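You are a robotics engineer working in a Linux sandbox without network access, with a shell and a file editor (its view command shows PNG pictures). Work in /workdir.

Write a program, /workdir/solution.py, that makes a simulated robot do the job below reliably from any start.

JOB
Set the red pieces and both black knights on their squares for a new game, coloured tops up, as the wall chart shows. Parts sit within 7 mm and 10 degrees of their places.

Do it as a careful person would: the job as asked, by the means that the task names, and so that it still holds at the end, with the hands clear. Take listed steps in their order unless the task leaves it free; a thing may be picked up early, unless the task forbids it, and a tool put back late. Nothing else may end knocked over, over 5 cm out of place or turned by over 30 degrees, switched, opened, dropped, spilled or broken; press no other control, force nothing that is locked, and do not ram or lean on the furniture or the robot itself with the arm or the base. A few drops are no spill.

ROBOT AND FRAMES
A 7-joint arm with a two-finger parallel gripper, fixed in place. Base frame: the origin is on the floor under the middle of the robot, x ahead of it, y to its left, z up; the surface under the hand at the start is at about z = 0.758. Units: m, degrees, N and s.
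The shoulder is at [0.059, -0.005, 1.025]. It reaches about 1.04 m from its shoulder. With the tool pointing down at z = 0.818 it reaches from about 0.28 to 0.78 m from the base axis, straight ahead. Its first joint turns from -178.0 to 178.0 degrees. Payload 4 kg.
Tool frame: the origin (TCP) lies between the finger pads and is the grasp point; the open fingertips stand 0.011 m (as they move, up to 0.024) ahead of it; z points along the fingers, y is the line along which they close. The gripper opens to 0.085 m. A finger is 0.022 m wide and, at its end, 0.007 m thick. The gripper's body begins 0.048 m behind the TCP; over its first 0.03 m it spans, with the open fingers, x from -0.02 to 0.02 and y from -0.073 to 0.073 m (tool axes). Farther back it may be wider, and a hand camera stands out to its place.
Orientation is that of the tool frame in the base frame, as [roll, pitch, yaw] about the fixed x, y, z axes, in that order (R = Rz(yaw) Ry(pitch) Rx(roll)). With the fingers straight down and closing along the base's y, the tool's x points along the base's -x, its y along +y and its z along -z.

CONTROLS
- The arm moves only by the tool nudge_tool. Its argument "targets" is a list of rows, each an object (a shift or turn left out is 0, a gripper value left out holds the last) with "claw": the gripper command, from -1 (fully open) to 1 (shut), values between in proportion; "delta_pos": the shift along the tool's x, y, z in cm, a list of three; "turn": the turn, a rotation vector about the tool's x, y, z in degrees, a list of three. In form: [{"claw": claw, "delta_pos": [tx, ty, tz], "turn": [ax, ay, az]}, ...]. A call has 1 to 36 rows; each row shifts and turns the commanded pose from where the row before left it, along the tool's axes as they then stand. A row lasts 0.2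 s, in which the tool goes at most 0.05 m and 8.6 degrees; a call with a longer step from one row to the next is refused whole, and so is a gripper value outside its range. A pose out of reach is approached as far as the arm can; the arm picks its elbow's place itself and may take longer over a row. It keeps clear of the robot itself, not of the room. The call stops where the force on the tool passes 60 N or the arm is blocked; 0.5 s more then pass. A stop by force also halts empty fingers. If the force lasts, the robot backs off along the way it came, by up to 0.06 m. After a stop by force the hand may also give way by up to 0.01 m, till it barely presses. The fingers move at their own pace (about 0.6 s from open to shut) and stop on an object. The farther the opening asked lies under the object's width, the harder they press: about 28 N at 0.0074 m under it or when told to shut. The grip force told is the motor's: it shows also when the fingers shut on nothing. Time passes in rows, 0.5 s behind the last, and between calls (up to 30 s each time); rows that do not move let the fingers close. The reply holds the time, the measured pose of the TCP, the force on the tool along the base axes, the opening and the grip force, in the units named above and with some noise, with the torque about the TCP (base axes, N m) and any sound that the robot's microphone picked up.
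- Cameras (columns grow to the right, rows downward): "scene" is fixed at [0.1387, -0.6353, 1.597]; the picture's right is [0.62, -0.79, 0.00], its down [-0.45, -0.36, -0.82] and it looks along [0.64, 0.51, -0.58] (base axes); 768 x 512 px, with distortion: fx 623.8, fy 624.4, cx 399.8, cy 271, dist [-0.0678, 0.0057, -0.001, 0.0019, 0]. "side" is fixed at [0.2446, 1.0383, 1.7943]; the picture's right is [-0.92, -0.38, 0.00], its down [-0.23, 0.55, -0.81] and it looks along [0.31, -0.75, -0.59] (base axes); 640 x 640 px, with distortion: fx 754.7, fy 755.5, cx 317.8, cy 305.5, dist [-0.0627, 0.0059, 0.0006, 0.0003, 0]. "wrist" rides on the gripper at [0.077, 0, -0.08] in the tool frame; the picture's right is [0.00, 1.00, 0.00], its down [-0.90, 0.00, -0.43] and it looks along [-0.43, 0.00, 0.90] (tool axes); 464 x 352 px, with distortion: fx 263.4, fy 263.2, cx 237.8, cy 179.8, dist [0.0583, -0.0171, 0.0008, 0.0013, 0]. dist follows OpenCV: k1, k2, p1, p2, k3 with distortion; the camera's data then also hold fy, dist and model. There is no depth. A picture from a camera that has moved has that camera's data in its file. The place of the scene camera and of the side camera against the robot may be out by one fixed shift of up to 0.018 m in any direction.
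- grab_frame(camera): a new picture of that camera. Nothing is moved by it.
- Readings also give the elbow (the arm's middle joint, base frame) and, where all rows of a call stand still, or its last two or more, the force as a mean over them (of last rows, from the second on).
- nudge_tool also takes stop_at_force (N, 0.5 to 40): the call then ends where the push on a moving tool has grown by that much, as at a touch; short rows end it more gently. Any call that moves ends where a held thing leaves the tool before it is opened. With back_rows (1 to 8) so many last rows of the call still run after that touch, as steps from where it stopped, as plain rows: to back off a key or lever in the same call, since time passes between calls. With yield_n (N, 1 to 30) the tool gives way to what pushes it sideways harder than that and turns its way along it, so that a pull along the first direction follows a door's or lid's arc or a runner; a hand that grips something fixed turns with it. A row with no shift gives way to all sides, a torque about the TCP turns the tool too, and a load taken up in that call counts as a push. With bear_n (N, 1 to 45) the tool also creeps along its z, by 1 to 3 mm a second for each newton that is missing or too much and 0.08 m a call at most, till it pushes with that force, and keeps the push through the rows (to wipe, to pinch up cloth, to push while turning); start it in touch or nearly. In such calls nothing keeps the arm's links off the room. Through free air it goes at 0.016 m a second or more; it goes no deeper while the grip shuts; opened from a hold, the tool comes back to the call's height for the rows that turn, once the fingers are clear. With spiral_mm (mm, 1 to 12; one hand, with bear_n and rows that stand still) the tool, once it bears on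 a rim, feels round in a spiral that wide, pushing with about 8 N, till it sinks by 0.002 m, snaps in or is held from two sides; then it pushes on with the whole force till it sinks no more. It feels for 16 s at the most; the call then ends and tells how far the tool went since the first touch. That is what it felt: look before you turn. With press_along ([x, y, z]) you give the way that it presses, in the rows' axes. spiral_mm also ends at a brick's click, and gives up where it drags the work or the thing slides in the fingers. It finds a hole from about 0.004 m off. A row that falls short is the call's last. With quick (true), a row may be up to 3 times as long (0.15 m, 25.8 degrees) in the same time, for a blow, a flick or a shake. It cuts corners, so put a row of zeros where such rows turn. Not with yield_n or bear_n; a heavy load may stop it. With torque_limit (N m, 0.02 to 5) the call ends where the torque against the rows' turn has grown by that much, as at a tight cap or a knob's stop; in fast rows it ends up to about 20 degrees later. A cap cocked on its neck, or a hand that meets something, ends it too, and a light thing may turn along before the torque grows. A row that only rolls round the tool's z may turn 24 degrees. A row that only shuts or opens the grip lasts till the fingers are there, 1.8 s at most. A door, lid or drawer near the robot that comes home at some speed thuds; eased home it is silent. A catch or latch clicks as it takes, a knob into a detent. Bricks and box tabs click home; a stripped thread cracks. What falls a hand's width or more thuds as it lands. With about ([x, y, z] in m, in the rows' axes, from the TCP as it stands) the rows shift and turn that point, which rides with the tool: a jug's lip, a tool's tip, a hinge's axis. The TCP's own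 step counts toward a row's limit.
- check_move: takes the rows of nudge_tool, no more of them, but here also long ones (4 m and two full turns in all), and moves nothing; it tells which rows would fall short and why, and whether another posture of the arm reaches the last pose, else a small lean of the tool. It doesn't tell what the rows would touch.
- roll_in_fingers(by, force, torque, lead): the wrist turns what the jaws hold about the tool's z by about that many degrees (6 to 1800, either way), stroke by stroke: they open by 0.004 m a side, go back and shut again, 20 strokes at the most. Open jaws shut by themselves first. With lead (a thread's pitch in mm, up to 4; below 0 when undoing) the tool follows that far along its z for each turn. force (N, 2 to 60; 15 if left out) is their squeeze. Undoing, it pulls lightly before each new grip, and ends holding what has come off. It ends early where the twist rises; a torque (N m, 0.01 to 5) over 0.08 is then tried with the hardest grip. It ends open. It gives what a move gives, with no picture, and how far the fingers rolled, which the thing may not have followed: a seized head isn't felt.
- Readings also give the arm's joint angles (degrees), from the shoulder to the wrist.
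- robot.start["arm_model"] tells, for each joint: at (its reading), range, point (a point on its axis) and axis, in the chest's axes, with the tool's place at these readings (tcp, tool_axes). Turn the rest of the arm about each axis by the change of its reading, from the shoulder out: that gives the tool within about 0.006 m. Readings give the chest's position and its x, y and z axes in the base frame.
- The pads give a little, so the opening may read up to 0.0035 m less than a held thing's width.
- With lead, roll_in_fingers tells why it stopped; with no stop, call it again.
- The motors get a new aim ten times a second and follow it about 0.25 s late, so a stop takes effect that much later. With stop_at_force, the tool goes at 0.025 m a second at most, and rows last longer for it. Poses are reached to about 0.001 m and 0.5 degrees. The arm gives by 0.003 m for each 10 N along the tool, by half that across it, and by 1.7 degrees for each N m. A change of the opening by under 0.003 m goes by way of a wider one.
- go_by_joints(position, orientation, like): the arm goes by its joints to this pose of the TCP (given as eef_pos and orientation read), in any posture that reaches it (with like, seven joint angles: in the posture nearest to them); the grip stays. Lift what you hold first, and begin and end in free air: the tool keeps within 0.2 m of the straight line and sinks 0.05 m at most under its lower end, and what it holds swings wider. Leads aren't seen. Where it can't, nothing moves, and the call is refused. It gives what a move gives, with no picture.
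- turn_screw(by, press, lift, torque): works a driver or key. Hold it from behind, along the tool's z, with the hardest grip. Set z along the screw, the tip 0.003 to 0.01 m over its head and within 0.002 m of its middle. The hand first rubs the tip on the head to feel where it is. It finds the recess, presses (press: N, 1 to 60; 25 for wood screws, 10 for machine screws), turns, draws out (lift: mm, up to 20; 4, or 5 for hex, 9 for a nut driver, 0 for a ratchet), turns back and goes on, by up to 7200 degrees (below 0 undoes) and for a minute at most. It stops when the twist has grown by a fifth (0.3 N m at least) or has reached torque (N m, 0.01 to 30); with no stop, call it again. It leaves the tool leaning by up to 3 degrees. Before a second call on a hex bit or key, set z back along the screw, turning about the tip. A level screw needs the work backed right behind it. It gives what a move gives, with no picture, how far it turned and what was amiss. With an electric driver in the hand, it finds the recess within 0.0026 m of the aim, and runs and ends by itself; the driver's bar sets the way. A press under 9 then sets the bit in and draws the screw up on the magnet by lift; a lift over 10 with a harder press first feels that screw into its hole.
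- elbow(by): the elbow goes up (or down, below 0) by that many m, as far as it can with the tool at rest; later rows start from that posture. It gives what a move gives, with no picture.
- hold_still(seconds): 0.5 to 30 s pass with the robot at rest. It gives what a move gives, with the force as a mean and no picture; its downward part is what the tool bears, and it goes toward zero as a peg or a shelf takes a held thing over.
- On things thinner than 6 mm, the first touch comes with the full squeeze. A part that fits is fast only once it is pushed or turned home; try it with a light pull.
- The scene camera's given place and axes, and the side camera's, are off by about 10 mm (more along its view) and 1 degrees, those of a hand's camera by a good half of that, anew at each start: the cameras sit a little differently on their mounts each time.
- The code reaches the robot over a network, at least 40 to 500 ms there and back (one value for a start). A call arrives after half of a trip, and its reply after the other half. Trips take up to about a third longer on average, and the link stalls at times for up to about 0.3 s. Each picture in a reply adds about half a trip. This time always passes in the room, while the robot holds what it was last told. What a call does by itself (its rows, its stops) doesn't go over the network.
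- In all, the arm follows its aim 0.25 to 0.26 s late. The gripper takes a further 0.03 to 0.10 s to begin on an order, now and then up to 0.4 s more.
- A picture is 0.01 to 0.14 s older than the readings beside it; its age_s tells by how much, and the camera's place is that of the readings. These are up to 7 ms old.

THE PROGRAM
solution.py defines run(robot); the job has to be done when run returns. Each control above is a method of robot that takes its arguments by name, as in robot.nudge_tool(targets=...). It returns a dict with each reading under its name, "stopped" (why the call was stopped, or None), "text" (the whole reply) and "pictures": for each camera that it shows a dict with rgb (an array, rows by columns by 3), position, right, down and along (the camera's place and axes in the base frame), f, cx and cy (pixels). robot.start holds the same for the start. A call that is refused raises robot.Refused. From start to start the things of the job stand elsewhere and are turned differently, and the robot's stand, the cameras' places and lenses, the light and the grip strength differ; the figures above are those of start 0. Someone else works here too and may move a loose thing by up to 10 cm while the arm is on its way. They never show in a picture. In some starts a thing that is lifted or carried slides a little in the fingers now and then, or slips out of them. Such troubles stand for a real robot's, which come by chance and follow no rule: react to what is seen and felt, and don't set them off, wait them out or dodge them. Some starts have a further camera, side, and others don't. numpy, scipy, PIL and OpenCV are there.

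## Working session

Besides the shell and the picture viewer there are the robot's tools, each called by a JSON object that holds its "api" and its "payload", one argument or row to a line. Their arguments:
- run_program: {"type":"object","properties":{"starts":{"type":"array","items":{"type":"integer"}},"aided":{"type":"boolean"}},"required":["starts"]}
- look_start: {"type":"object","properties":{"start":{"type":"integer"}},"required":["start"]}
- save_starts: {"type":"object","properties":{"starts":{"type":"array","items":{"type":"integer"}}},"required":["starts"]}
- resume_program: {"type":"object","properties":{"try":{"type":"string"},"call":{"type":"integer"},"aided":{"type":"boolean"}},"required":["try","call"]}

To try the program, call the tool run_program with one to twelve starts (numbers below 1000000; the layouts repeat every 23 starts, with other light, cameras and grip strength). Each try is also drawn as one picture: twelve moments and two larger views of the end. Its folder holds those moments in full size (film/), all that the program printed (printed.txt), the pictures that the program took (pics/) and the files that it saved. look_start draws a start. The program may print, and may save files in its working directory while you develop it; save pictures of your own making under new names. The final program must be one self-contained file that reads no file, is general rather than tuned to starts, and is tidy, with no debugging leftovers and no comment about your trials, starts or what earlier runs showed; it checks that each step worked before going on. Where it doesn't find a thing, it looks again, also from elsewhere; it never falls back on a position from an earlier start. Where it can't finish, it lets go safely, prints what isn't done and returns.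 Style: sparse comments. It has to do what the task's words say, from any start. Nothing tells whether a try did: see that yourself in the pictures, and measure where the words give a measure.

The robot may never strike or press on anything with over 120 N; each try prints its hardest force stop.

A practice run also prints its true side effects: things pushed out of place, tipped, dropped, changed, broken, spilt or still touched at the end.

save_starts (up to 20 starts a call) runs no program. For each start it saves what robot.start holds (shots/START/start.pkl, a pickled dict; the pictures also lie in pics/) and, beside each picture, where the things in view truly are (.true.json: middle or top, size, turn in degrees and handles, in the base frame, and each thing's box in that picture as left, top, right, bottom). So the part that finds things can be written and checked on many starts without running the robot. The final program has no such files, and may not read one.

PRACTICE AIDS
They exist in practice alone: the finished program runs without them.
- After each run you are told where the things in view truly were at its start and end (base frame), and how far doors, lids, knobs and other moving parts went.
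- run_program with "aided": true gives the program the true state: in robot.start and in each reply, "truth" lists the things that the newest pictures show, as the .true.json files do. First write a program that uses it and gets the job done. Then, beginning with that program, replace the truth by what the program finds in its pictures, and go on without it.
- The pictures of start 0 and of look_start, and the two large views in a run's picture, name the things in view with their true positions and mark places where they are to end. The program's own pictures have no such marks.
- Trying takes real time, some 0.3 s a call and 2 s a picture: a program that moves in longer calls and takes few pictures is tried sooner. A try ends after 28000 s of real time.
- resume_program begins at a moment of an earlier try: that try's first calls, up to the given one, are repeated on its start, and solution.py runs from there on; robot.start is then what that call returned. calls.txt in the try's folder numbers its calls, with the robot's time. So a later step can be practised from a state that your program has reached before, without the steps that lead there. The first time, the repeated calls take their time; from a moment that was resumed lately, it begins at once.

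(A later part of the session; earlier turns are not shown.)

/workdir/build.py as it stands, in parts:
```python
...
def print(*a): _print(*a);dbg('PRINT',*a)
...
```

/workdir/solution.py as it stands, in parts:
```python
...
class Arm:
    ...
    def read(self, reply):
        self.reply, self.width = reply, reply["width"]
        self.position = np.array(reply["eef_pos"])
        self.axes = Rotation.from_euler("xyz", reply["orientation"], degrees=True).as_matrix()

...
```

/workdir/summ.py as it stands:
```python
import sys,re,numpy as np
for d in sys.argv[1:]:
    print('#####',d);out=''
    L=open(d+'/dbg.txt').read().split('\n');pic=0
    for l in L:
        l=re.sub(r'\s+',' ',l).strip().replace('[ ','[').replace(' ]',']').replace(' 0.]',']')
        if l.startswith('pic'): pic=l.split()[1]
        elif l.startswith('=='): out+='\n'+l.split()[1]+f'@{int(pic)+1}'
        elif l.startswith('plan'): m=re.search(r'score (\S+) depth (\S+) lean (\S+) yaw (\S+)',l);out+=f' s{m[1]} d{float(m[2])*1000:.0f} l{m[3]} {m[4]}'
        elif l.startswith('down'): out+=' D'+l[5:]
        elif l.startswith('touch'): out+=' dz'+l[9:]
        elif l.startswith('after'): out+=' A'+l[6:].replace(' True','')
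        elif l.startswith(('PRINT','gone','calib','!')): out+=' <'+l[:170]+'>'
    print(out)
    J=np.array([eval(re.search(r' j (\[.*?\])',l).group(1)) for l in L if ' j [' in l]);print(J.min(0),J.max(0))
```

{"api": "run_program", "payload": {
  "starts": [10,11,12,13,14,15,16,17]
}}

```text
start 10: the program ran to its end; ended at 576 s after 336 calls; force stops 0; side effects: none; picture: runs/017_start10/film.png
truly, at the start (base frame, m): chess pawn middle [0.625, 0.013, 0.773], turned 141.0 degrees; chess pawn middle [0.715, -0.155, 0.773], turned 33.0 degrees; chess pawn middle [0.752, -0.096, 0.773], turned 6.0 degrees; chess pawn middle [0.667, 0.022, 0.773], turned 74.0 degrees; chess pawn middle [0.801, -0.071, 0.773], turned -24.0 degrees; chess pawn middle [0.674, -0.027, 0.773], turned -80.0 degrees; chess pawn middle [0.754, 0.005, 0.773], turned -12.0 degrees; chess pawn middle [0.741, -0.052, 0.773], turned -2.0 degrees; chess rook middle [0.699, -0.073, 0.775], turned -1.0 degrees; chess knight middle [0.607, -0.125, 0.778], turned -2.0 degrees; chess bishop middle [0.547, -0.129, 0.778], turned -4.0 degrees; chess queen middle [0.665, -0.153, 0.781], turned 61.0 degrees; chess king middle [0.71, 0.021, 0.783], turned -179.0 degrees; chess bishop middle [0.65, -0.101, 0.778], turned 1.0 degrees; chess knight middle [0.567, -0.172, 0.778], turned 60.0 degrees; chess rook middle [0.559, -0.052, 0.775], turned 42.0 degrees
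truly, at the end (base frame, m): chess pawn middle [0.602, 0.13, 0.793], turned 92.0 degrees; chess pawn middle [0.685, 0.127, 0.793], turned 56.0 degrees; chess pawn middle [0.769, 0.128, 0.793], turned -46.0 degrees; chess pawn middle [0.629, 0.128, 0.793], turned 23.0 degrees; chess pawn middle [0.797, 0.129, 0.793], turned -59.0 degrees; chess pawn middle [0.657, 0.126, 0.793], turned -126.0 degrees; chess pawn middle [0.742, 0.128, 0.793], turned -47.0 degrees; chess pawn middle [0.713, 0.128, 0.793], turned 23.0 degrees; chess rook middle [0.797, 0.1, 0.795], turned 0.0 degrees; chess knight middle [0.769, 0.1, 0.798], turned 54.0 degrees; chess bishop middle [0.658, 0.099, 0.798], turned 0.0 degrees; chess queen middle [0.714, 0.1, 0.801], turned 90.0 degrees; chess king middle [0.686, 0.1, 0.803], turned 180.0 degrees; chess bishop middle [0.741, 0.1, 0.798], turned 0.0 degrees; chess knight middle [0.629, 0.099, 0.798], turned 127.0 degrees; chess rook middle [0.601, 0.099, 0.795], turned 90.0 degrees
All pieces stand on their squares.

start 11: the program ran to its end; ended at 616 s after 401 calls; force stops 0; side effects: none; picture: runs/017_start11/film.png
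truly, at the start (base frame, m): chess pawn middle [0.562, -0.054, 0.773], turned -67.0 degrees; chess pawn middle [0.718, -0.2, 0.773], turned 126.0 degrees; chess pawn middle [0.615, -0.209, 0.773], turned -18.0 degrees; chess pawn middle [0.828, -0.11, 0.773], turned -108.0 degrees; chess pawn middle [0.657, -0.087, 0.773], turned 70.0 degrees; chess pawn middle [0.701, -0.073, 0.773], turned 134.0 degrees; chess pawn middle [0.6, -0.077, 0.773], turned -87.0 degrees; chess pawn middle [0.639, -0.036, 0.773], turned -84.0 degrees; chess rook middle [0.56, -0.114, 0.775], turned -41.0 degrees; chess knight middle [0.787, -0.089, 0.778], turned 168.0 degrees; chess bishop middle [0.825, -0.152, 0.778], turned 162.0 degrees; chess queen middle [0.645, -0.129, 0.781], turned -13.0 degrees; chess king middle [0.711, -0.01, 0.783], turned -16.0 degrees; chess bishop middle [0.805, -0.047, 0.778], turned 93.0 degrees; chess knight middle [0.553, -0.167, 0.778], turned 39.0 degrees; chess rook middle [0.659, -0.207, 0.775], turned 54.0 degrees
truly, at the end (base frame, m): chess pawn middle [0.602, 0.081, 0.793], turned -113.0 degrees; chess pawn middle [0.772, 0.079, 0.793], turned 100.0 degrees; chess pawn middle [0.686, 0.078, 0.793], turned 1.0 degrees; chess pawn middle [0.797, 0.079, 0.793], turned -134.0 degrees; chess pawn middle [0.713, 0.078, 0.793], turned 108.0 degrees; chess pawn middle [0.74, 0.077, 0.793], turned 93.0 degrees; chess pawn middle [0.631, 0.078, 0.793], turned -121.0 degrees; chess pawn middle [0.656, 0.077, 0.793], turned -126.0 degrees; chess rook middle [0.601, 0.05, 0.795], turned 0.0 degrees; chess knight middle [0.77, 0.048, 0.798], turned -162.0 degrees; chess bishop middle [0.741, 0.05, 0.798], turned -180.0 degrees; chess queen middle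 [0.713, 0.05, 0.801], turned 30.0 degrees; chess king middle [0.685, 0.05, 0.803], turned 1.0 degrees; chess bishop middle [0.658, 0.051, 0.798], turned 89.0 degrees; chess knight middle [0.63, 0.05, 0.798], turned 54.0 degrees; chess rook middle [0.798, 0.051, 0.795], turned 90.0 degrees
All pieces stand on their squares.

start 12: the program ran to its end; ended at 584 s after 330 calls; force stops 0; side effects: none; picture: runs/017_start12/film.png
truly, at the start (base frame, m): chess pawn middle [0.733, -0.062, 0.773], turned -100.0 degrees; chess pawn middle [0.544, -0.074, 0.773], turned 94.0 degrees; chess pawn middle [0.78, -0.13, 0.773], turned 137.0 degrees; chess pawn middle [0.719, -0.129, 0.773], turned -83.0 degrees; chess pawn middle [0.666, -0.15, 0.773], turned 14.0 degrees; chess pawn middle [0.6, -0.051, 0.773], turned 142.0 degrees; chess pawn middle [0.679, -0.1, 0.773], turned -154.0 degrees; chess pawn middle [0.737, 0.001, 0.773], turned -2.0 degrees; chess rook middle [0.828, -0.012, 0.775], turned 74.0 degrees; chess knight middle [0.607, -0.121, 0.778], turned -115.0 degrees; chess bishop middle [0.695, 0.008, 0.778], turned 162.0 degrees; chess queen middle [0.544, -0.155, 0.781], turned -139.0 degrees; chess king middle [0.648, -0.03, 0.783], turned 103.0 degrees; chess bishop middle [0.654, 0.017, 0.778], turned 70.0 degrees; chess knight middle [0.594, 0.025, 0.778], turned -42.0 degrees; chess rook middle [0.533, -0.018, 0.775], turned -114.0 degrees
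truly, at the end (base frame, m): chess pawn middle [0.741, 0.129, 0.793], turned -140.0 degrees; chess pawn middle [0.602, 0.131, 0.793], turned 62.0 degrees; chess pawn middle [0.798, 0.128, 0.793], turned 109.0 degrees; chess pawn middle [0.714, 0.128, 0.793], turned -60.0 degrees; chess pawn middle [0.658, 0.128, 0.793], turned -24.0 degrees; chess pawn middle [0.63, 0.127, 0.793], turned 105.0 degrees; chess pawn middle [0.686, 0.128, 0.793], turned -135.0 degrees; chess pawn middle [0.77, 0.13, 0.793], turned -38.0 degrees; chess rook middle [0.798, 0.101, 0.795], turned 90.0 degrees; chess knight middle [0.77, 0.101, 0.798], turned -90.0 degrees; chess bishop middle [0.742, 0.101, 0.798], turned 180.0 degrees; chess queen middle [0.714, 0.1, 0.801], turned -90.0 degrees; chess king middle [0.685, 0.1, 0.803], turned 90.0 degrees; chess bishop middle [0.659, 0.101, 0.798], turned 91.0 degrees; chess knight middle [0.63, 0.102, 0.798], turned -18.0 degrees; chess rook middle [0.602, 0.1, 0.795], turned -90.0 degrees
All pieces stand on their squares.

start 13: the program ran to its end; ended at 731 s after 359 calls; force stops 0; side effects: none; picture: runs/017_start13/film.png
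truly, at the start (base frame, m): chess pawn middle [0.758, 0.075, 0.773], turned 23.0 degrees; chess pawn middle [0.529, 0.013, 0.773], turned -144.0 degrees; chess pawn middle [0.745, -0.062, 0.773], turned 33.0 degrees; chess pawn middle [0.631, 0.038, 0.773], turned 102.0 degrees; chess pawn middle [0.598, -0.061, 0.773], turned 128.0 degrees; chess pawn middle [0.656, -0.002, 0.773], turned -11.0 degrees; chess pawn middle [0.678, 0.11, 0.773], turned 141.0 degrees; chess pawn middle [0.539, -0.034, 0.773], turned -49.0 degrees; chess rook middle [0.535, -0.07, 0.775], turned -180.0 degrees; chess knight middle [0.812, 0.082, 0.778], turned -124.0 degrees; chess bishop middle [0.574, 0.093, 0.778], turned -16.0 degrees; chess queen middle [0.674, 0.05, 0.781], turned -82.0 degrees; chess king middle [0.563, 0.055, 0.783], turned 172.0 degrees; chess bishop middle [0.804, -0.001, 0.778], turned 78.0 degrees; chess knight middle [0.632, 0.109, 0.778], turned 39.0 degrees; chess rook middle [0.733, -0.014, 0.775], turned 120.0 degrees
truly, at the end (base frame, m): chess pawn middle [0.797, 0.229, 0.793], turned 38.0 degrees; chess pawn middle [0.601, 0.229, 0.793], turned 174.0 degrees; chess pawn middle [0.769, 0.227, 0.793], turned -8.0 degrees; chess pawn middle [0.685, 0.228, 0.793], turned 108.0 degrees; chess pawn middle [0.659, 0.227, 0.793], turned 89.0 degrees; chess pawn middle [0.715, 0.228, 0.793], turned -2.0 degrees; chess pawn middle [0.741, 0.227, 0.793], turned 91.0 degrees; chess pawn middle [0.629, 0.227, 0.793], turned -51.0 degrees; chess rook middle [0.601, 0.2, 0.795], turned 180.0 degrees; chess knight middle [0.77, 0.199, 0.798], turned -89.0 degrees; chess bishop middle [0.657, 0.2, 0.798], turned 0.0 degrees; chess queen middle [0.713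, 0.199, 0.801], turned -30.0 degrees; chess king middle [0.686, 0.199, 0.803], turned 135.0 degrees; chess bishop middle [0.742, 0.201, 0.798], turned 90.0 degrees; chess knight middle [0.629, 0.2, 0.798], turned 54.0 degrees; chess rook middle [0.797, 0.2, 0.795], turned 90.0 degrees
A7: the pawn is no longer where it was
All pieces stand on their squares.

start 14: the program ran to its end; ended at 661 s after 383 calls; force stops 0; side effects: none; picture: runs/017_start14/film.png
truly, at the start (base frame, m): chess pawn middle [0.554, -0.189, 0.773], turned -142.0 degrees; chess pawn middle [0.594, -0.103, 0.773], turned -60.0 degrees; chess pawn middle [0.596, -0.204, 0.773], turned 94.0 degrees; chess pawn middle [0.624, -0.05, 0.773], turned 121.0 degrees; chess pawn middle [0.735, -0.221, 0.773], turned 139.0 degrees; chess pawn middle [0.763, -0.014, 0.773], turned 123.0 degrees; chess pawn middle [0.65, -0.205, 0.773], turned -60.0 degrees; chess pawn middle [0.52, -0.052, 0.773], turned 31.0 degrees; chess rook middle [0.639, -0.162, 0.775], turned 79.0 degrees; chess knight middle [0.757, -0.053, 0.778], turned -87.0 degrees; chess bishop middle [0.834, -0.105, 0.778], turned -133.0 degrees; chess queen middle [0.735, -0.171, 0.781], turned 138.0 degrees; chess king middle [0.716, -0.066, 0.783], turned -124.0 degrees; chess bishop middle [0.576, -0.062, 0.778], turned -68.0 degrees; chess knight middle [0.816, -0.15, 0.778], turned -59.0 degrees; chess rook middle [0.677, -0.104, 0.775], turned -180.0 degrees
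truly, at the end (base frame, m): chess pawn middle [0.628, 0.078, 0.793], turned -160.0 degrees; chess pawn middle [0.657, 0.08, 0.793], turned -99.0 degrees; chess pawn middle [0.714, 0.078, 0.793], turned 111.0 degrees; chess pawn middle [0.686, 0.078, 0.793], turned 132.0 degrees; chess pawn middle [0.799, 0.078, 0.793], turned 75.0 degrees; chess pawn middle [0.77, 0.078, 0.793], turned 103.0 degrees; chess pawn middle [0.742, 0.078, 0.793], turned -58.0 degrees; chess pawn middle [0.601, 0.081, 0.793], turned -3.0 degrees; chess rook middle [0.602, 0.051, 0.795], turned 90.0 degrees; chess knight middle [0.63, 0.05, 0.798], turned -91.0 degrees; chess bishop middle [0.743, 0.05, 0.798], turned -90.0 degrees; chess queen middle [0.714, 0.048, 0.801], turned -150.0 degrees; chess king middle [0.685, 0.051, 0.803], turned -135.0 degrees; chess bishop middle [0.657, 0.051, 0.798], turned -90.0 degrees; chess knight middle [0.771, 0.052, 0.798], turned -18.0 degrees; chess rook middle [0.798, 0.05, 0.795], turned 180.0 degrees
All pieces stand on their squares.

start 15: the program ran to its end; ended at 609 s after 348 calls; force stops 0; side effects: none; picture: runs/017_start15/film.png
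truly, at the start (base frame, m): chess pawn middle [0.68, -0.117, 0.773], turned 72.0 degrees; chess pawn middle [0.539, 0.008, 0.773], turned 40.0 degrees; chess pawn middle [0.722, -0.086, 0.773], turned -43.0 degrees; chess pawn middle [0.72, -0.137, 0.773], turned 49.0 degrees; chess pawn middle [0.798, 0.019, 0.773], turned -167.0 degrees; chess pawn middle [0.733, 0.011, 0.773], turned 157.0 degrees; chess pawn middle [0.833, -0.084, 0.773], turned 118.0 degrees; chess pawn middle [0.528, -0.16, 0.773], turned -80.0 degrees; chess rook middle [0.68, -0.043, 0.775], turned 146.0 degrees; chess knight middle [0.693, -0.002, 0.778], turned -86.0 degrees; chess bishop middle [0.636, -0.026, 0.778], turned 161.0 degrees; chess queen middle [0.64, 0.024, 0.781], turned 96.0 degrees; chess king middle [0.64, -0.172, 0.783], turned -142.0 degrees; chess bishop middle [0.759, -0.152, 0.778], turned -93.0 degrees; chess knight middle [0.571, -0.105, 0.778], turned 3.0 degrees; chess rook middle [0.629, -0.105, 0.775], turned 11.0 degrees
truly, at the end (base frame, m): chess pawn middle [0.656, 0.128, 0.793], turned 35.0 degrees; chess pawn middle [0.601, 0.13, 0.793], turned -8.0 degrees; chess pawn middle [0.686, 0.127, 0.793], turned -27.0 degrees; chess pawn middle [0.742, 0.129, 0.793], turned 10.0 degrees; chess pawn middle [0.77, 0.131, 0.793], turned 140.0 degrees; chess pawn middle [0.715, 0.128, 0.793], turned 175.0 degrees; chess pawn middle [0.798, 0.128, 0.793], turned 59.0 degrees; chess pawn middle [0.63, 0.128, 0.793], turned -107.0 degrees; chess rook middle [0.799, 0.101, 0.795], turned 90.0 degrees; chess knight middle [0.77, 0.1, 0.798], turned -90.0 degrees; chess bishop middle [0.658, 0.1, 0.798], turned 180.0 degrees; chess queen middle [0.715,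 0.1, 0.801], turned 89.0 degrees; chess king middle [0.685, 0.099, 0.803], turned -136.0 degrees; chess bishop middle [0.742, 0.1, 0.798], turned -90.0 degrees; chess knight middle [0.629, 0.1, 0.798], turned 54.0 degrees; chess rook middle [0.601, 0.1, 0.795], turned 0.0 degrees
All pieces stand on their squares.

start 16: the program ran to its end; ended at 649 s after 355 calls; force stops 0; side effects: none; picture: runs/017_start16/film.png
truly, at the start (base frame, m): chess pawn middle [0.586, 0.007, 0.773], turned -165.0 degrees; chess pawn middle [0.63, -0.161, 0.773], turned 138.0 degrees; chess pawn middle [0.586, -0.031, 0.773], turned -26.0 degrees; chess pawn middle [0.629, 0.012, 0.773], turned 103.0 degrees; chess pawn middle [0.613, -0.081, 0.773], turned -7.0 degrees; chess pawn middle [0.749, -0.169, 0.773], turned -161.0 degrees; chess pawn middle [0.579, -0.119, 0.773], turned -144.0 degrees; chess pawn middle [0.686, 0.005, 0.773], turned -89.0 degrees; chess rook middle [0.726, -0.049, 0.775], turned 158.0 degrees; chess knight middle [0.77, -0.085, 0.778], turned 0.0 degrees; chess bishop middle [0.751, 0.008, 0.778], turned -46.0 degrees; chess queen middle [0.825, -0.083, 0.781], turned -170.0 degrees; chess king middle [0.583, -0.168, 0.783], turned -113.0 degrees; chess bishop middle [0.814, -0.124, 0.778], turned 155.0 degrees; chess knight middle [0.539, -0.073, 0.778], turned -50.0 degrees; chess rook middle [0.671, -0.086, 0.775], turned -138.0 degrees
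truly, at the end (base frame, m): chess pawn middle [0.602, 0.131, 0.793], turned 155.0 degrees; chess pawn middle [0.742, 0.128, 0.793], turned 94.0 degrees; chess pawn middle [0.63, 0.128, 0.793], turned -89.0 degrees; chess pawn middle [0.714, 0.128, 0.793], turned 103.0 degrees; chess pawn middle [0.685, 0.127, 0.793], turned 13.0 degrees; chess pawn middle [0.798, 0.13, 0.793], turned 179.0 degrees; chess pawn middle [0.659, 0.129, 0.793], turned 179.0 degrees; chess pawn middle [0.77, 0.129, 0.793], turned -133.0 degrees; chess rook middle [0.798, 0.1, 0.795], turned 180.0 degrees; chess knight middle [0.77, 0.102, 0.798], turned -17.0 degrees; chess bishop middle [0.657, 0.1, 0.798], turned -90.0 degrees; chess queen middle [0.715, 0.099, 0.801], turned -150.0 degrees; chess king middle [0.685, 0.099, 0.803], turned -91.0 degrees; chess bishop middle [0.741, 0.1, 0.798], turned -180.0 degrees; chess knight middle [0.63, 0.101, 0.798], turned -18.0 degrees; chess rook middle [0.602, 0.1, 0.795], turned -90.0 degrees
F8: stopped in row 15: the held thing left the tool; the commanded pose is now the measured one
H7: stopped in row 11: the held thing left the tool; the commanded pose is now the measured one
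All pieces stand on their squares.

start 17: the program ran to its end; ended at 579 s after 364 calls; force stops 0; side effects: none; picture: runs/017_start17/film.png
truly, at the start (base frame, m): chess pawn middle [0.709, -0.093, 0.773], turned 150.0 degrees; chess pawn middle [0.669, -0.05, 0.773], turned -52.0 degrees; chess pawn middle [0.75, -0.004, 0.773], turned -171.0 degrees; chess pawn middle [0.62, 0.003, 0.773], turned 77.0 degrees; chess pawn middle [0.767, -0.046, 0.773], turned 83.0 degrees; chess pawn middle [0.556, -0.022, 0.773], turned 48.0 degrees; chess pawn middle [0.658, 0.009, 0.773], turned 59.0 degrees; chess pawn middle [0.698, -0.012, 0.773], turned -2.0 degrees; chess rook middle [0.802, 0.015, 0.775], turned -119.0 degrees; chess knight middle [0.668, -0.16, 0.778], turned 112.0 degrees; chess bishop middle [0.724, -0.049, 0.778], turned -35.0 degrees; chess queen middle [0.811, -0.057, 0.781], turned 112.0 degrees; chess king middle [0.536, -0.071, 0.783], turned -100.0 degrees; chess bishop middle [0.63, -0.05, 0.778], turned -165.0 degrees; chess knight middle [0.653, -0.118, 0.778], turned -83.0 degrees; chess rook middle [0.58, -0.101, 0.775], turned 171.0 degrees
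truly, at the end (base frame, m): chess pawn middle [0.744, 0.128, 0.793], turned 102.0 degrees; chess pawn middle [0.685, 0.129, 0.793], turned -38.0 degrees; chess pawn middle [0.77, 0.129, 0.793], turned 169.0 degrees; chess pawn middle [0.631, 0.129, 0.793], turned 35.0 degrees; chess pawn middle [0.798, 0.127, 0.793], turned 13.0 degrees; chess pawn middle [0.601, 0.127, 0.793], turned 7.0 degrees; chess pawn middle [0.657, 0.128, 0.793], turned 14.0 degrees; chess pawn middle [0.714, 0.128, 0.793], turned 8.0 degrees; chess rook middle [0.797, 0.099, 0.795], turned -91.0 degrees; chess knight middle [0.769, 0.099, 0.798], turned 126.0 degrees; chess bishop middle [0.742, 0.099, 0.798], turned 0.0 degrees; chess queen middle [0.714, 0.1, 0.801], turned 150.0 degrees; chess king middle [0.686, 0.1, 0.803], turned -90.0 degrees; chess bishop middle [0.658, 0.1, 0.798], turned -179.0 degrees; chess knight middle [0.63, 0.101, 0.798], turned -19.0 degrees; chess rook middle [0.602, 0.1, 0.795], turned 180.0 degrees
C8: stopped in row 12: the held thing left the tool; the commanded pose is now the measured one
C7: stopped in row 8: the held thing left the tool; the commanded pose is now the measured one
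All pieces stand on their squares.
```

```bash
cd /workdir; for s in 16 17; do echo "#### $s"; grep -B4 -A22 "left the tool; the commanded pose is now the measured one" runs/017_start$s/dbg.txt | sed 's/  */ /g; s/ j \[[^]]*\]//' | grep -v -e "^ rows [0-9]* miss.*w 0.0[0-9]* *$" | cut -c1-210; done
```

```text
#### 16
 hover shift [0.2 0.3 0. ] 0.1 True
 gripped 0.0186 of 0.0184 28.9
 rows 17 miss [ 25.2 -25. 0.5] [ 2.4 0.2 -11.7] w 0.0091 stopped in row 15: the held thing left the tool; the commanded pose is now the measured one 
PRINT F8: stopped in row 15: the held thing left the tool; the commanded pose is now the measured one
 pic 77
== F8 434.8
 pic 78
 plan [738.1 16.9 757.5] score 0.2 depth 0.020 lean 10 yaw 38>-0 gaps 0.005 0.003 goal [658.8 100. 776.5] -0 False 10
 pic 79
 hover shift [0.1 0.4 0. ] -0.0 True
 gripped 0.0184 of 0.0184 28.6
 pic 80
 rows 27 miss [-0.1 -0.2 9.3] [-0.2 -0. 0.2] w 0.0184 stopped in row 21: the force on the tool changed by as much as was asked; the commanded pose now lies on the row's line, as far along as the tool got 
 touch dz 1.3
 pic 81
--
 hover shift [ 0.6 -0.1 0. ] 5.7 True
 gripped 0.0184 of 0.0184 29.0
 rows 16 miss [-13.3 -96. 0.6] [ 6.5 -0.6 -35.2] w 0.0089 stopped in row 11: the held thing left the tool; the commanded pose is now the measured one 
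PRINT H7: stopped in row 11: the held thing left the tool; the commanded pose is now the measured one
 pic 105
== H7 609.4
 pic 106
 plan [587.3 6.2 757.5] score 3.4 depth 0.021 lean 10 yaw 0>-45 gaps 0.005 0.0025 goal [602.8 130. 776.5] -0 False 10
 pic 107
 hover shift [0.1 0. 0. ] -6.8 True
 gripped 0.0183 of 0.0184 30.1
 pic 108
 rows 25 miss [0. 0.1 9.7] [-0.1 -0.2 -0.4] w 0.0183 stopped in row 19: the force on the tool changed by as much as was asked; the commanded pose now lies on the row's line, as far along as the tool got 
 touch dz 1.7
 pic 109
#### 17
 hover shift [-0.1 0. 0. ] 0.2 True
 gripped 0.0182 of 0.0184 32.4
 rows 16 miss [-10. -88.2 -1.1] [-3.6 -0.2 21. ] w 0.0089 stopped in row 12: the held thing left the tool; the commanded pose is now the measured one 
PRINT C8: stopped in row 12: the held thing left the tool; the commanded pose is now the measured one
 pic 48
== C8 227.9
 pic 49
 plan [724. -51.7 758. ] score 0.1 depth 0.020 lean 10 yaw -35>-0 gaps 0.005 0.003 goal [741.2 99.6 777. ] -0 False 10
 pic 50
 hover shift [ 0. -0. 0.] 0.0 True
 gripped 0.0183 of 0.0184 32.0
 pic 51
 rows 25 miss [ 0.2 -0.4 9.7] [ 0.2 -0.1 -0.1] w 0.0183 stopped in row 19: the force on the tool changed by as much as was asked; the commanded pose now lies on the row's line, as far along as the tool got 
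 touch dz 1.7
 pic 52
--
 hover shift [0.3 0.2 0. ] 2.8 True
 gripped 0.0182 of 0.0184 28.7
 rows 19 miss [ -34.9 -228.9 0.5] [ 7.1 0.2 -41.5] w 0.0091 stopped in row 8: the held thing left the tool; the commanded pose is now the measured one 
PRINT C7: stopped in row 8: the held thing left the tool; the commanded pose is now the measured one
 pic 56
== C7 271.9
 pic 57
 plan [707.8 -94.3 758. ] score 2.4 depth 0.021 lean 10 yaw -2>-45 gaps 0.005 0.0025 goal [741.2 127.6 777. ] -0 False 10
 pic 58
 hover shift [0.3 0.2 0. ] -4.8 True
 gripped 0.0186 of 0.0184 31.6
 pic 59
 rows 25 miss [ 0.4 -0. 9.5] [ 0. -0.2 -0.1] w 0.0186 stopped in row 20: the force on the tool changed by as much as was asked; the commanded pose now lies on the row's line, as far along as the tool got 
 touch dz 1.5
 pic 60
```

```bash
cd /workdir; python3 summ.py runs/017_start1* | grep -e '^#' -e '^B1' -e '^G1' -e calib -e gone -e '^\[' -e raise| cut -c1-220; du -sh runs/017_start16/log.pkl
```

```text
##### runs/017_start10
 <calibration [-2.2 -2.3 1.9] [-0.2 0.6 0.3] [699.5 199.4 776.7] 0.05 [21, 21, 21, 15, 20, 21, 17]>
B1@14 s5.9 d11 l20 10>-15 dz2.7 D[-1.8 0.2] 1.009 1.0 dz2.6 D[-0.5 0.2] 1.01 1.0 A[-0.5 0.6] 0.9
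G1@21 s4.4 d8 l5 11>18 dz1.0 D[-0.3 -0.7] 1.022 1.0 A[-0.1 -0.2] -0.2
[-36.1  17.9 -45.8  27.  -11.   18.3 -95.5] [ 53.2  74.2  34.4 122.   14.4  79.   86.1]
##### runs/017_start11
 <calibration [-0. -3.2 3.7] [-0.4 0.8 -0.2] [700.6 150. 776.8] 0.04 [21, 21, 21, 15, 20, 21, 18]>
B1@14 s5.7 d11 l20 -2>-15 dz0.2 D[0.2 1.] 1.009 1.0 A[0.5 1.2] 0.8
G1@20 s4.3 d8 l5 40>18 dz1.7 D[2.8 1.9] 1.012 1.0 dz1.5 D[-2. -0.7] 1.016 1.0 dz1.8 D[1. 0.4] 1.01 1.0 A[0.8 0.7] 0.2
[-38.8  19.2 -43.5  28.6 -11.4  20.3 -92.7] [ 51.9  70.8  36.3 120.4  13.4  78.6  90.7]
##### runs/017_start12
 <calibration [-2.1 -2.8 -9.] [0.6 -0.2 -0.] [699.5 200.4 777.] 0.02 [21, 21, 21, 15, 21, 21, 20]>
B1@14 s6.0 d7 l30 62>-18 dz1.0 D[-0.8 0.4] 1.027 1.0 A[-0.8 1.1] 0.4
G1@20 s4.4 d8 l5 10>18 dz1.0 D[-0.7 -0.4] 1.016 1.0 A[-0.7 0.5] 0.2
[-36.4  17.6 -45.1  25.4 -11.5  21.2 -95. ] [ 53.9  74.6  36.4 120.1  14.8  80.3  87.1]
##### runs/017_start13
 <calibration [-0.1 1.6 -16.6] [0.5 -0. 0.1] [699.7 299.4 777.] -0.17 [21, 21, 21, 15, 21, 21, 20]>
B1@14 s7.1 d7 l35 71>-18 dz0.3 D[0.8 -0.2] 1.004 1.0 A[0.4 -0.7] -2.0
G1@20 s4.6 d8 l15 27>-18 dz1.7 D[-1.1 -0.4] 1.013 1.0 A[-1. -0.5] 0.3
[-27.8  17.3 -46.2  24.  -12.   20.3 -99.1] [ 54.7  74.2  32.4 121.3  13.1  83.7  78.8]
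##### runs/017_start14
 <calibration [-1.7 -3.8 0.7] [0.2 -0.2 0.2] [699.2 150. 776.8] -0.02 [21, 21, 21, 15, 21, 21, 18]>
B1@14 s5.6 d11 l20 32>-18 dz1.5 D[-1.8 -0.8] 1.01 1.0 dz1.4 D[0.2 0.7] 1.008 1.0 A[0.4 0.7] 0.7
G1@21 s4.4 d8 l5 62>18 dz1.8 D[-1.6 -0.9] 1.018 1.0 dz1.8 D[0.2 1.3] 1.017 1.0 A[0.7 1.4] 0.4
[-39.8  17.8 -44.5  28.4 -10.8  19.7 -92.7] [ 51.8  70.6  36.1 122.4  17.4  78.8  90.8]
##### runs/017_start15
 <calibration [1.5 -1. 1.8] [-0.1 -0.3 0.4] [699.6 199.4 776.8] 0.08 [21, 21, 21, 15, 20, 21, 18]>
B1@14 s5.7 d8 l30 42>-18 dz1.2 D[1.1 -0.7] 1.008 1.0 A[0.9 -0.6] 0.6
G1@20 s4.3 d8 l5 53>18 dz0.7 D[0.2 -1.3] 1.02 1.0 A[0.2 -0.8] -0.8
[-35.3  18.  -44.3  27.  -12.2  18.9 -94.9] [ 53.8  74.3  35.7 119.6  14.5  78.8  87.4]
##### runs/017_start16
 <calibration [5.5 2.7 -1.2] [-0.5 0.6 -0.4] [700.8 199.8 776.5] -0.0 [21, 21, 21, 15, 20, 21, 17]>
B1@14 s6.1 d7 l30 -6>-18 dz1.1 D[1. 0.7] 0.994 1.0 A[0.7 0.7] -0.1
G1@20 s4.3 d8 l5 24>18 dz1.2 D[-0.6 -0.2] 1.018 1.0 A[-1.1 0.9] -1.3
[-34.4  18.  -44.6  25.6 -11.8  20.3 -95.2] [ 55.1  74.9  37.  117.9  13.6  80.1  86.1]
##### runs/017_start17
 <calibration [0.5 -3.3 -6.] [0.2 0.2 0.6] [699.3 199.4 777.] -0.03 [21, 21, 21, 15, 21, 21, 17]>
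B1@14 s6.1 d11 l20 29>-18 dz1.6 D[-1. -0.1] 1.007 1.0 A[-1. 0.4] 0.4
G1@20 s4.3 d8 l5 24>18 dz0.7 D[-0.1 -0.2] 1.013 1.0 A[-0.5 0.4] -0.5
[-36.2  14.2 -45.2  23.2 -11.8  21.2 -95.2] [ 53.9  73.9  35.2 124.5  13.4  82.2  87. ]
24M	runs/017_start16/log.pkl
```

```bash
cd /workdir; python3 build.py final; awk 'length>120{print FILENAME": "FNR": "length}' solution.py; python3 -m pyflakes solution.py 2>&1 | head; python3 - <<'E'
import ast,re,collections
s=open('solution.py').read()
names=set(re.findall(r'def (\w+)|^([A-Z_]+(?:, [A-Z_]+)*) =',s,re.M))
for a,b in names:
    for n in (a or b).split(', '):
        if len(re.findall(r'\b'+n+r'\b',s))<2: print('unused',n)
print(len(s.splitlines()))
E
sed -n '/^class Slot/,/^def viewpoint/p' solution.py; python3 build.py
```

```text
python3.13: No module named pyflakes
unused run
1245
class Slot:
    """Where a piece belongs. A preset's piece stands there already and is only put back if it is upset."""

    name: str
    kind: Kind
    red: bool
    foot: np.ndarray
    yaw: float
    preset: bool
    tries: int = 0


def make_slots(board):
    """From the far file to the near one, so that each piece finds room for the fingers beside it."""
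    order = [(1, 1), (6, 1)]
    order += [(file, rank) for file in range(8) for rank in ((7, 8) if file in (3, 4) else (8, 7))]
    presets = [square for square in product(range(8), (1, 2)) if square not in order]
    return [Slot("ABCDEFGH"[file] + str(rank), PAWN if rank in (2, 7) else BACK_RANK[file], rank > 4,
                 board.square(file, rank), board.yaw, (file, rank) in presets) for file, rank in order + presets]


class Table:
    """What is known of the pieces. places are spots beside the board where pieces have stood."""

    def __init__(self, board):
        self.board, self.floor, self.slots = board, board.origin[2] - BOARD_THICKNESS, make_slots(board)
        self.pieces, self.places, self.lost_at, self.looks = [], [], {}, 0

    def on_board(self, point):
        return self.board.outside(point) < 0

    def on_red_side(self, point):
        return (point - self.board.origin) @ self.board.axes[:, 1] < 0

    def nearest(self, point, within):
        near = [p for p in self.pieces if not p.lying and np.linalg.norm((p.foot - point)[:2]) < within]
        return min(near, key=lambda p: np.linalg.norm((p.foot - point)[:2]), default=None)

    def occupant(self, slot):
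        piece = self.nearest(slot.foot, SQUARE / 2)
        return piece if piece and piece.kind is slot.kind and piece.red == slot.red else None

    def is_done(self, slot, shift=0.0045, twist=7 * DEG):
        piece = self.occupant(slot)
        if piece is None or slot.preset:
            return piece is not None
        return np.linalg.norm(piece.foot - slot.foot) < shift and (
            slot.kind is PAWN or abs(wrap(piece.yaw - slot.yaw, slot.kind.symmetry)) < twist)

    def spares(self, slot):
        """The standing pieces that could fill a slot, the farthest from the robot first."""
        if self.occupant(slot):
            return [self.occupant(slot)]
        taken = [self.occupant(other) for other in self.slots]
        return sorted((p for p in self.pieces if p.kind is slot.kind and p.red == slot.red
                       and not p.lying and p not in taken), key=lambda p: -np.hypot(*p.foot[:2]))

    def missing(self):
        """The kinds and colours of the pieces whose whereabouts aren't known, with their counts."""
        return Counter((s.kind, s.red) for s in self.slots) - Counter((p.kind, p.red) for p in self.pieces)

    def free_spots(self, near, without=None):
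        spots = self.places + [self.board.square(file, rank) for file in range(8) for rank in (4, 5)]
        spots = [spot for spot in spots if all(p.gap_to(spot) > 0.03 for p in self.pieces if p is not without)]
        return sorted(spots, key=lambda spot: np.linalg.norm(spot - near))

    def bounds(self):
        points = [*self.board.corners(), *self.places, *(p.foot for p in self.pieces)]
        return np.min(points, 0), np.max(points, 0)

    def shadows(self, without=None):
        (x0, y0, _), (x1, y1, _) = self.bounds() + np.array([[-0.09], [0.09]])
        things = [p.shadow() for p in self.pieces if p is not without]
        things.append((self.board.corners()[:, :2], self.board.origin[2]))
        return [(np.array([[x0, y0], [x1, y0], [x1, y1], [x0, y1]]), self.floor)] + sorted(things, key=lambda s: s[1])

    def forget(self, piece):
        self.pieces = [p for p in self.pieces if p is not piece]
        self.lost_at[piece.kind] = piece.foot

    def add(self, piece):
        """Notes a piece; until its wall is seen, its colour is that of the one missing, or else of its side."""
        colours = [red for kind, red in self.missing() if kind is piece.kind]
        red = colours[0] if len(colours) == 1 else self.on_red_side(piece.foot)
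        piece.votes = 0.25 if red else -0.25
        self.pieces.append(piece)
        if not piece.lying and not self.on_board(piece.foot):
            self.places.append(piece.foot)

    def standing(self, view, blob):
        """The upright piece whose top a blob is, with the fit; None if it is no such top."""
        for ground in (self.board.origin[2], self.floor):
            points = view.meet(blob.rays, UP * (ground + blob.kind.height))
            if self.on_board(points.mean(0)) == (ground > self.floor):
                cap = fit_outline(blob.kind, points[:, :2])
                if 0.96 < cap.scale < 1.08 and cap.cover >= 0.5:
                    return Piece(blob.kind, np.r_[cap.centre, ground], cap.yaw), cap
        return None

    def update(self, view, blobs, clear_rows):
        """Takes in the standing pieces of a picture in which nothing hides the upper clear_rows."""
        self.looks += 1
        for found, cap in filter(None, (self.standing(view, blob) for blob in blobs)):
            whole = cap.cover >= 0.85 and cap.purity >= 0.5
            piece = self.nearest(found.foot, 0.012 if whole else 0.004)
            if piece is None or piece.kind is not found.kind:
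                if not whole or cap.purity < 0.8:
                    continue
                self.pieces = [p for p in self.pieces if p.gap_to(found.foot) > 0.003]
                piece = found
                self.add(piece)
            doubt = 0.025 * np.sum((found.top - view.origin) ** 2)
            moved = np.linalg.norm(found.foot - piece.foot) > doubt + piece.doubt + 0.001
            turned = abs(wrap(found.yaw - piece.yaw, piece.kind.symmetry)) > 8 * DEG
            if whole and (doubt < max(1.5 * piece.doubt, 0.0012) or moved or turned):
                piece.foot, piece.yaw, piece.doubt = found.foot, found.yaw, doubt
            if not self.on_board(piece.foot):
                piece.votes += redness(view, piece)
            piece.seen = self.looks
        for piece in [p for p in self.pieces if p.seen < self.looks and self.must_show(view, p, clear_rows)]:
            self.forget(piece)

    def fallen(self, view, blob, colours):
        """The lying piece of one of these colours whose top a blob may be, with how well that fits, or None."""
        kind, upright = blob.kind, [p for p in self.pieces if not p.lying]
        if any(p.gap_to(view.meet(blob.middle, p.top)) < 0 for p in upright):
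            return None
        for ground in (self.board.origin[2], self.floor):
            if self.on_board(view.meet(blob.middle, UP * (ground + kind.rest))) == (ground > self.floor):
                cap = fit_fallen(view, blob, ground)
                foot = np.r_[cap.centre, ground + kind.rest] - heading(cap.yaw) * kind.height
                piece = Piece(kind, foot, cap.yaw, lying=True)
                towards = view.origin - piece.top
                if towards @ piece.axis > 0.24 * np.linalg.norm(towards) and all(
                        piece.gap_to(p.foot) > 0.004 for p in upright):
                    wall = max(redness(view, piece) * (1 if red else -1) for red in colours)
                    return piece, (cap.cover + cap.purity) / 2 + 0.15 * wall
        return None

    def update_fallen(self, view):
        """Takes in the lying pieces of the latest picture, as far as such are known or pieces are missing."""
        wanted = set(self.missing()) | {(p.kind, p.red) for p in self.pieces if p.lying}
        for kind in KINDS:
            colours = [red for red in (True, False) if (kind, red) in wanted]
            blobs = find_shaded_blobs(view, kind) if colours else []
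            fits = filter(None, (self.fallen(view, blob, colours) for blob in blobs))
            for found, quality in sorted(fits, key=lambda fit: -fit[1]):
                known = (p for p in self.pieces if p.lying and p.kind is kind and p.gap_to(found.top) < 0.006)
                piece = next(known, None)
                if piece is None and quality > 0.85 and any(kind is other for other, _ in self.missing()):
                    piece = found
                    self.add(piece)
                if piece and quality > 0.7 and piece.seen < self.looks:
                    piece.foot, piece.yaw, piece.seen = found.foot, found.yaw, self.looks
                    piece.votes += redness(view, piece) * (len(colours) > 1)

    def must_show(self, view, piece, clear_rows):
        """Whether the picture would have to show a standing piece's whole top."""
        outline, z = piece.shadow()
        pixels = view.project(np.c_[outline, np.full(len(outline), z)])
        if piece.lying or not view.contains(pixels, 5).all() or pixels[:, 1].max() > clear_rows:
            return False
        for other in self.pieces:
            if other.top[2] > z + 0.002:
                passing = view.meet(piece.top - view.origin, other.top)
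                if segment_distance(other.top, piece.top, passing) < 0.002 + other.kind.radius + piece.kind.radius:
                    return False
        return True


def viewpoint(point, distance, yaw=None, lean=20 * DEG):
```

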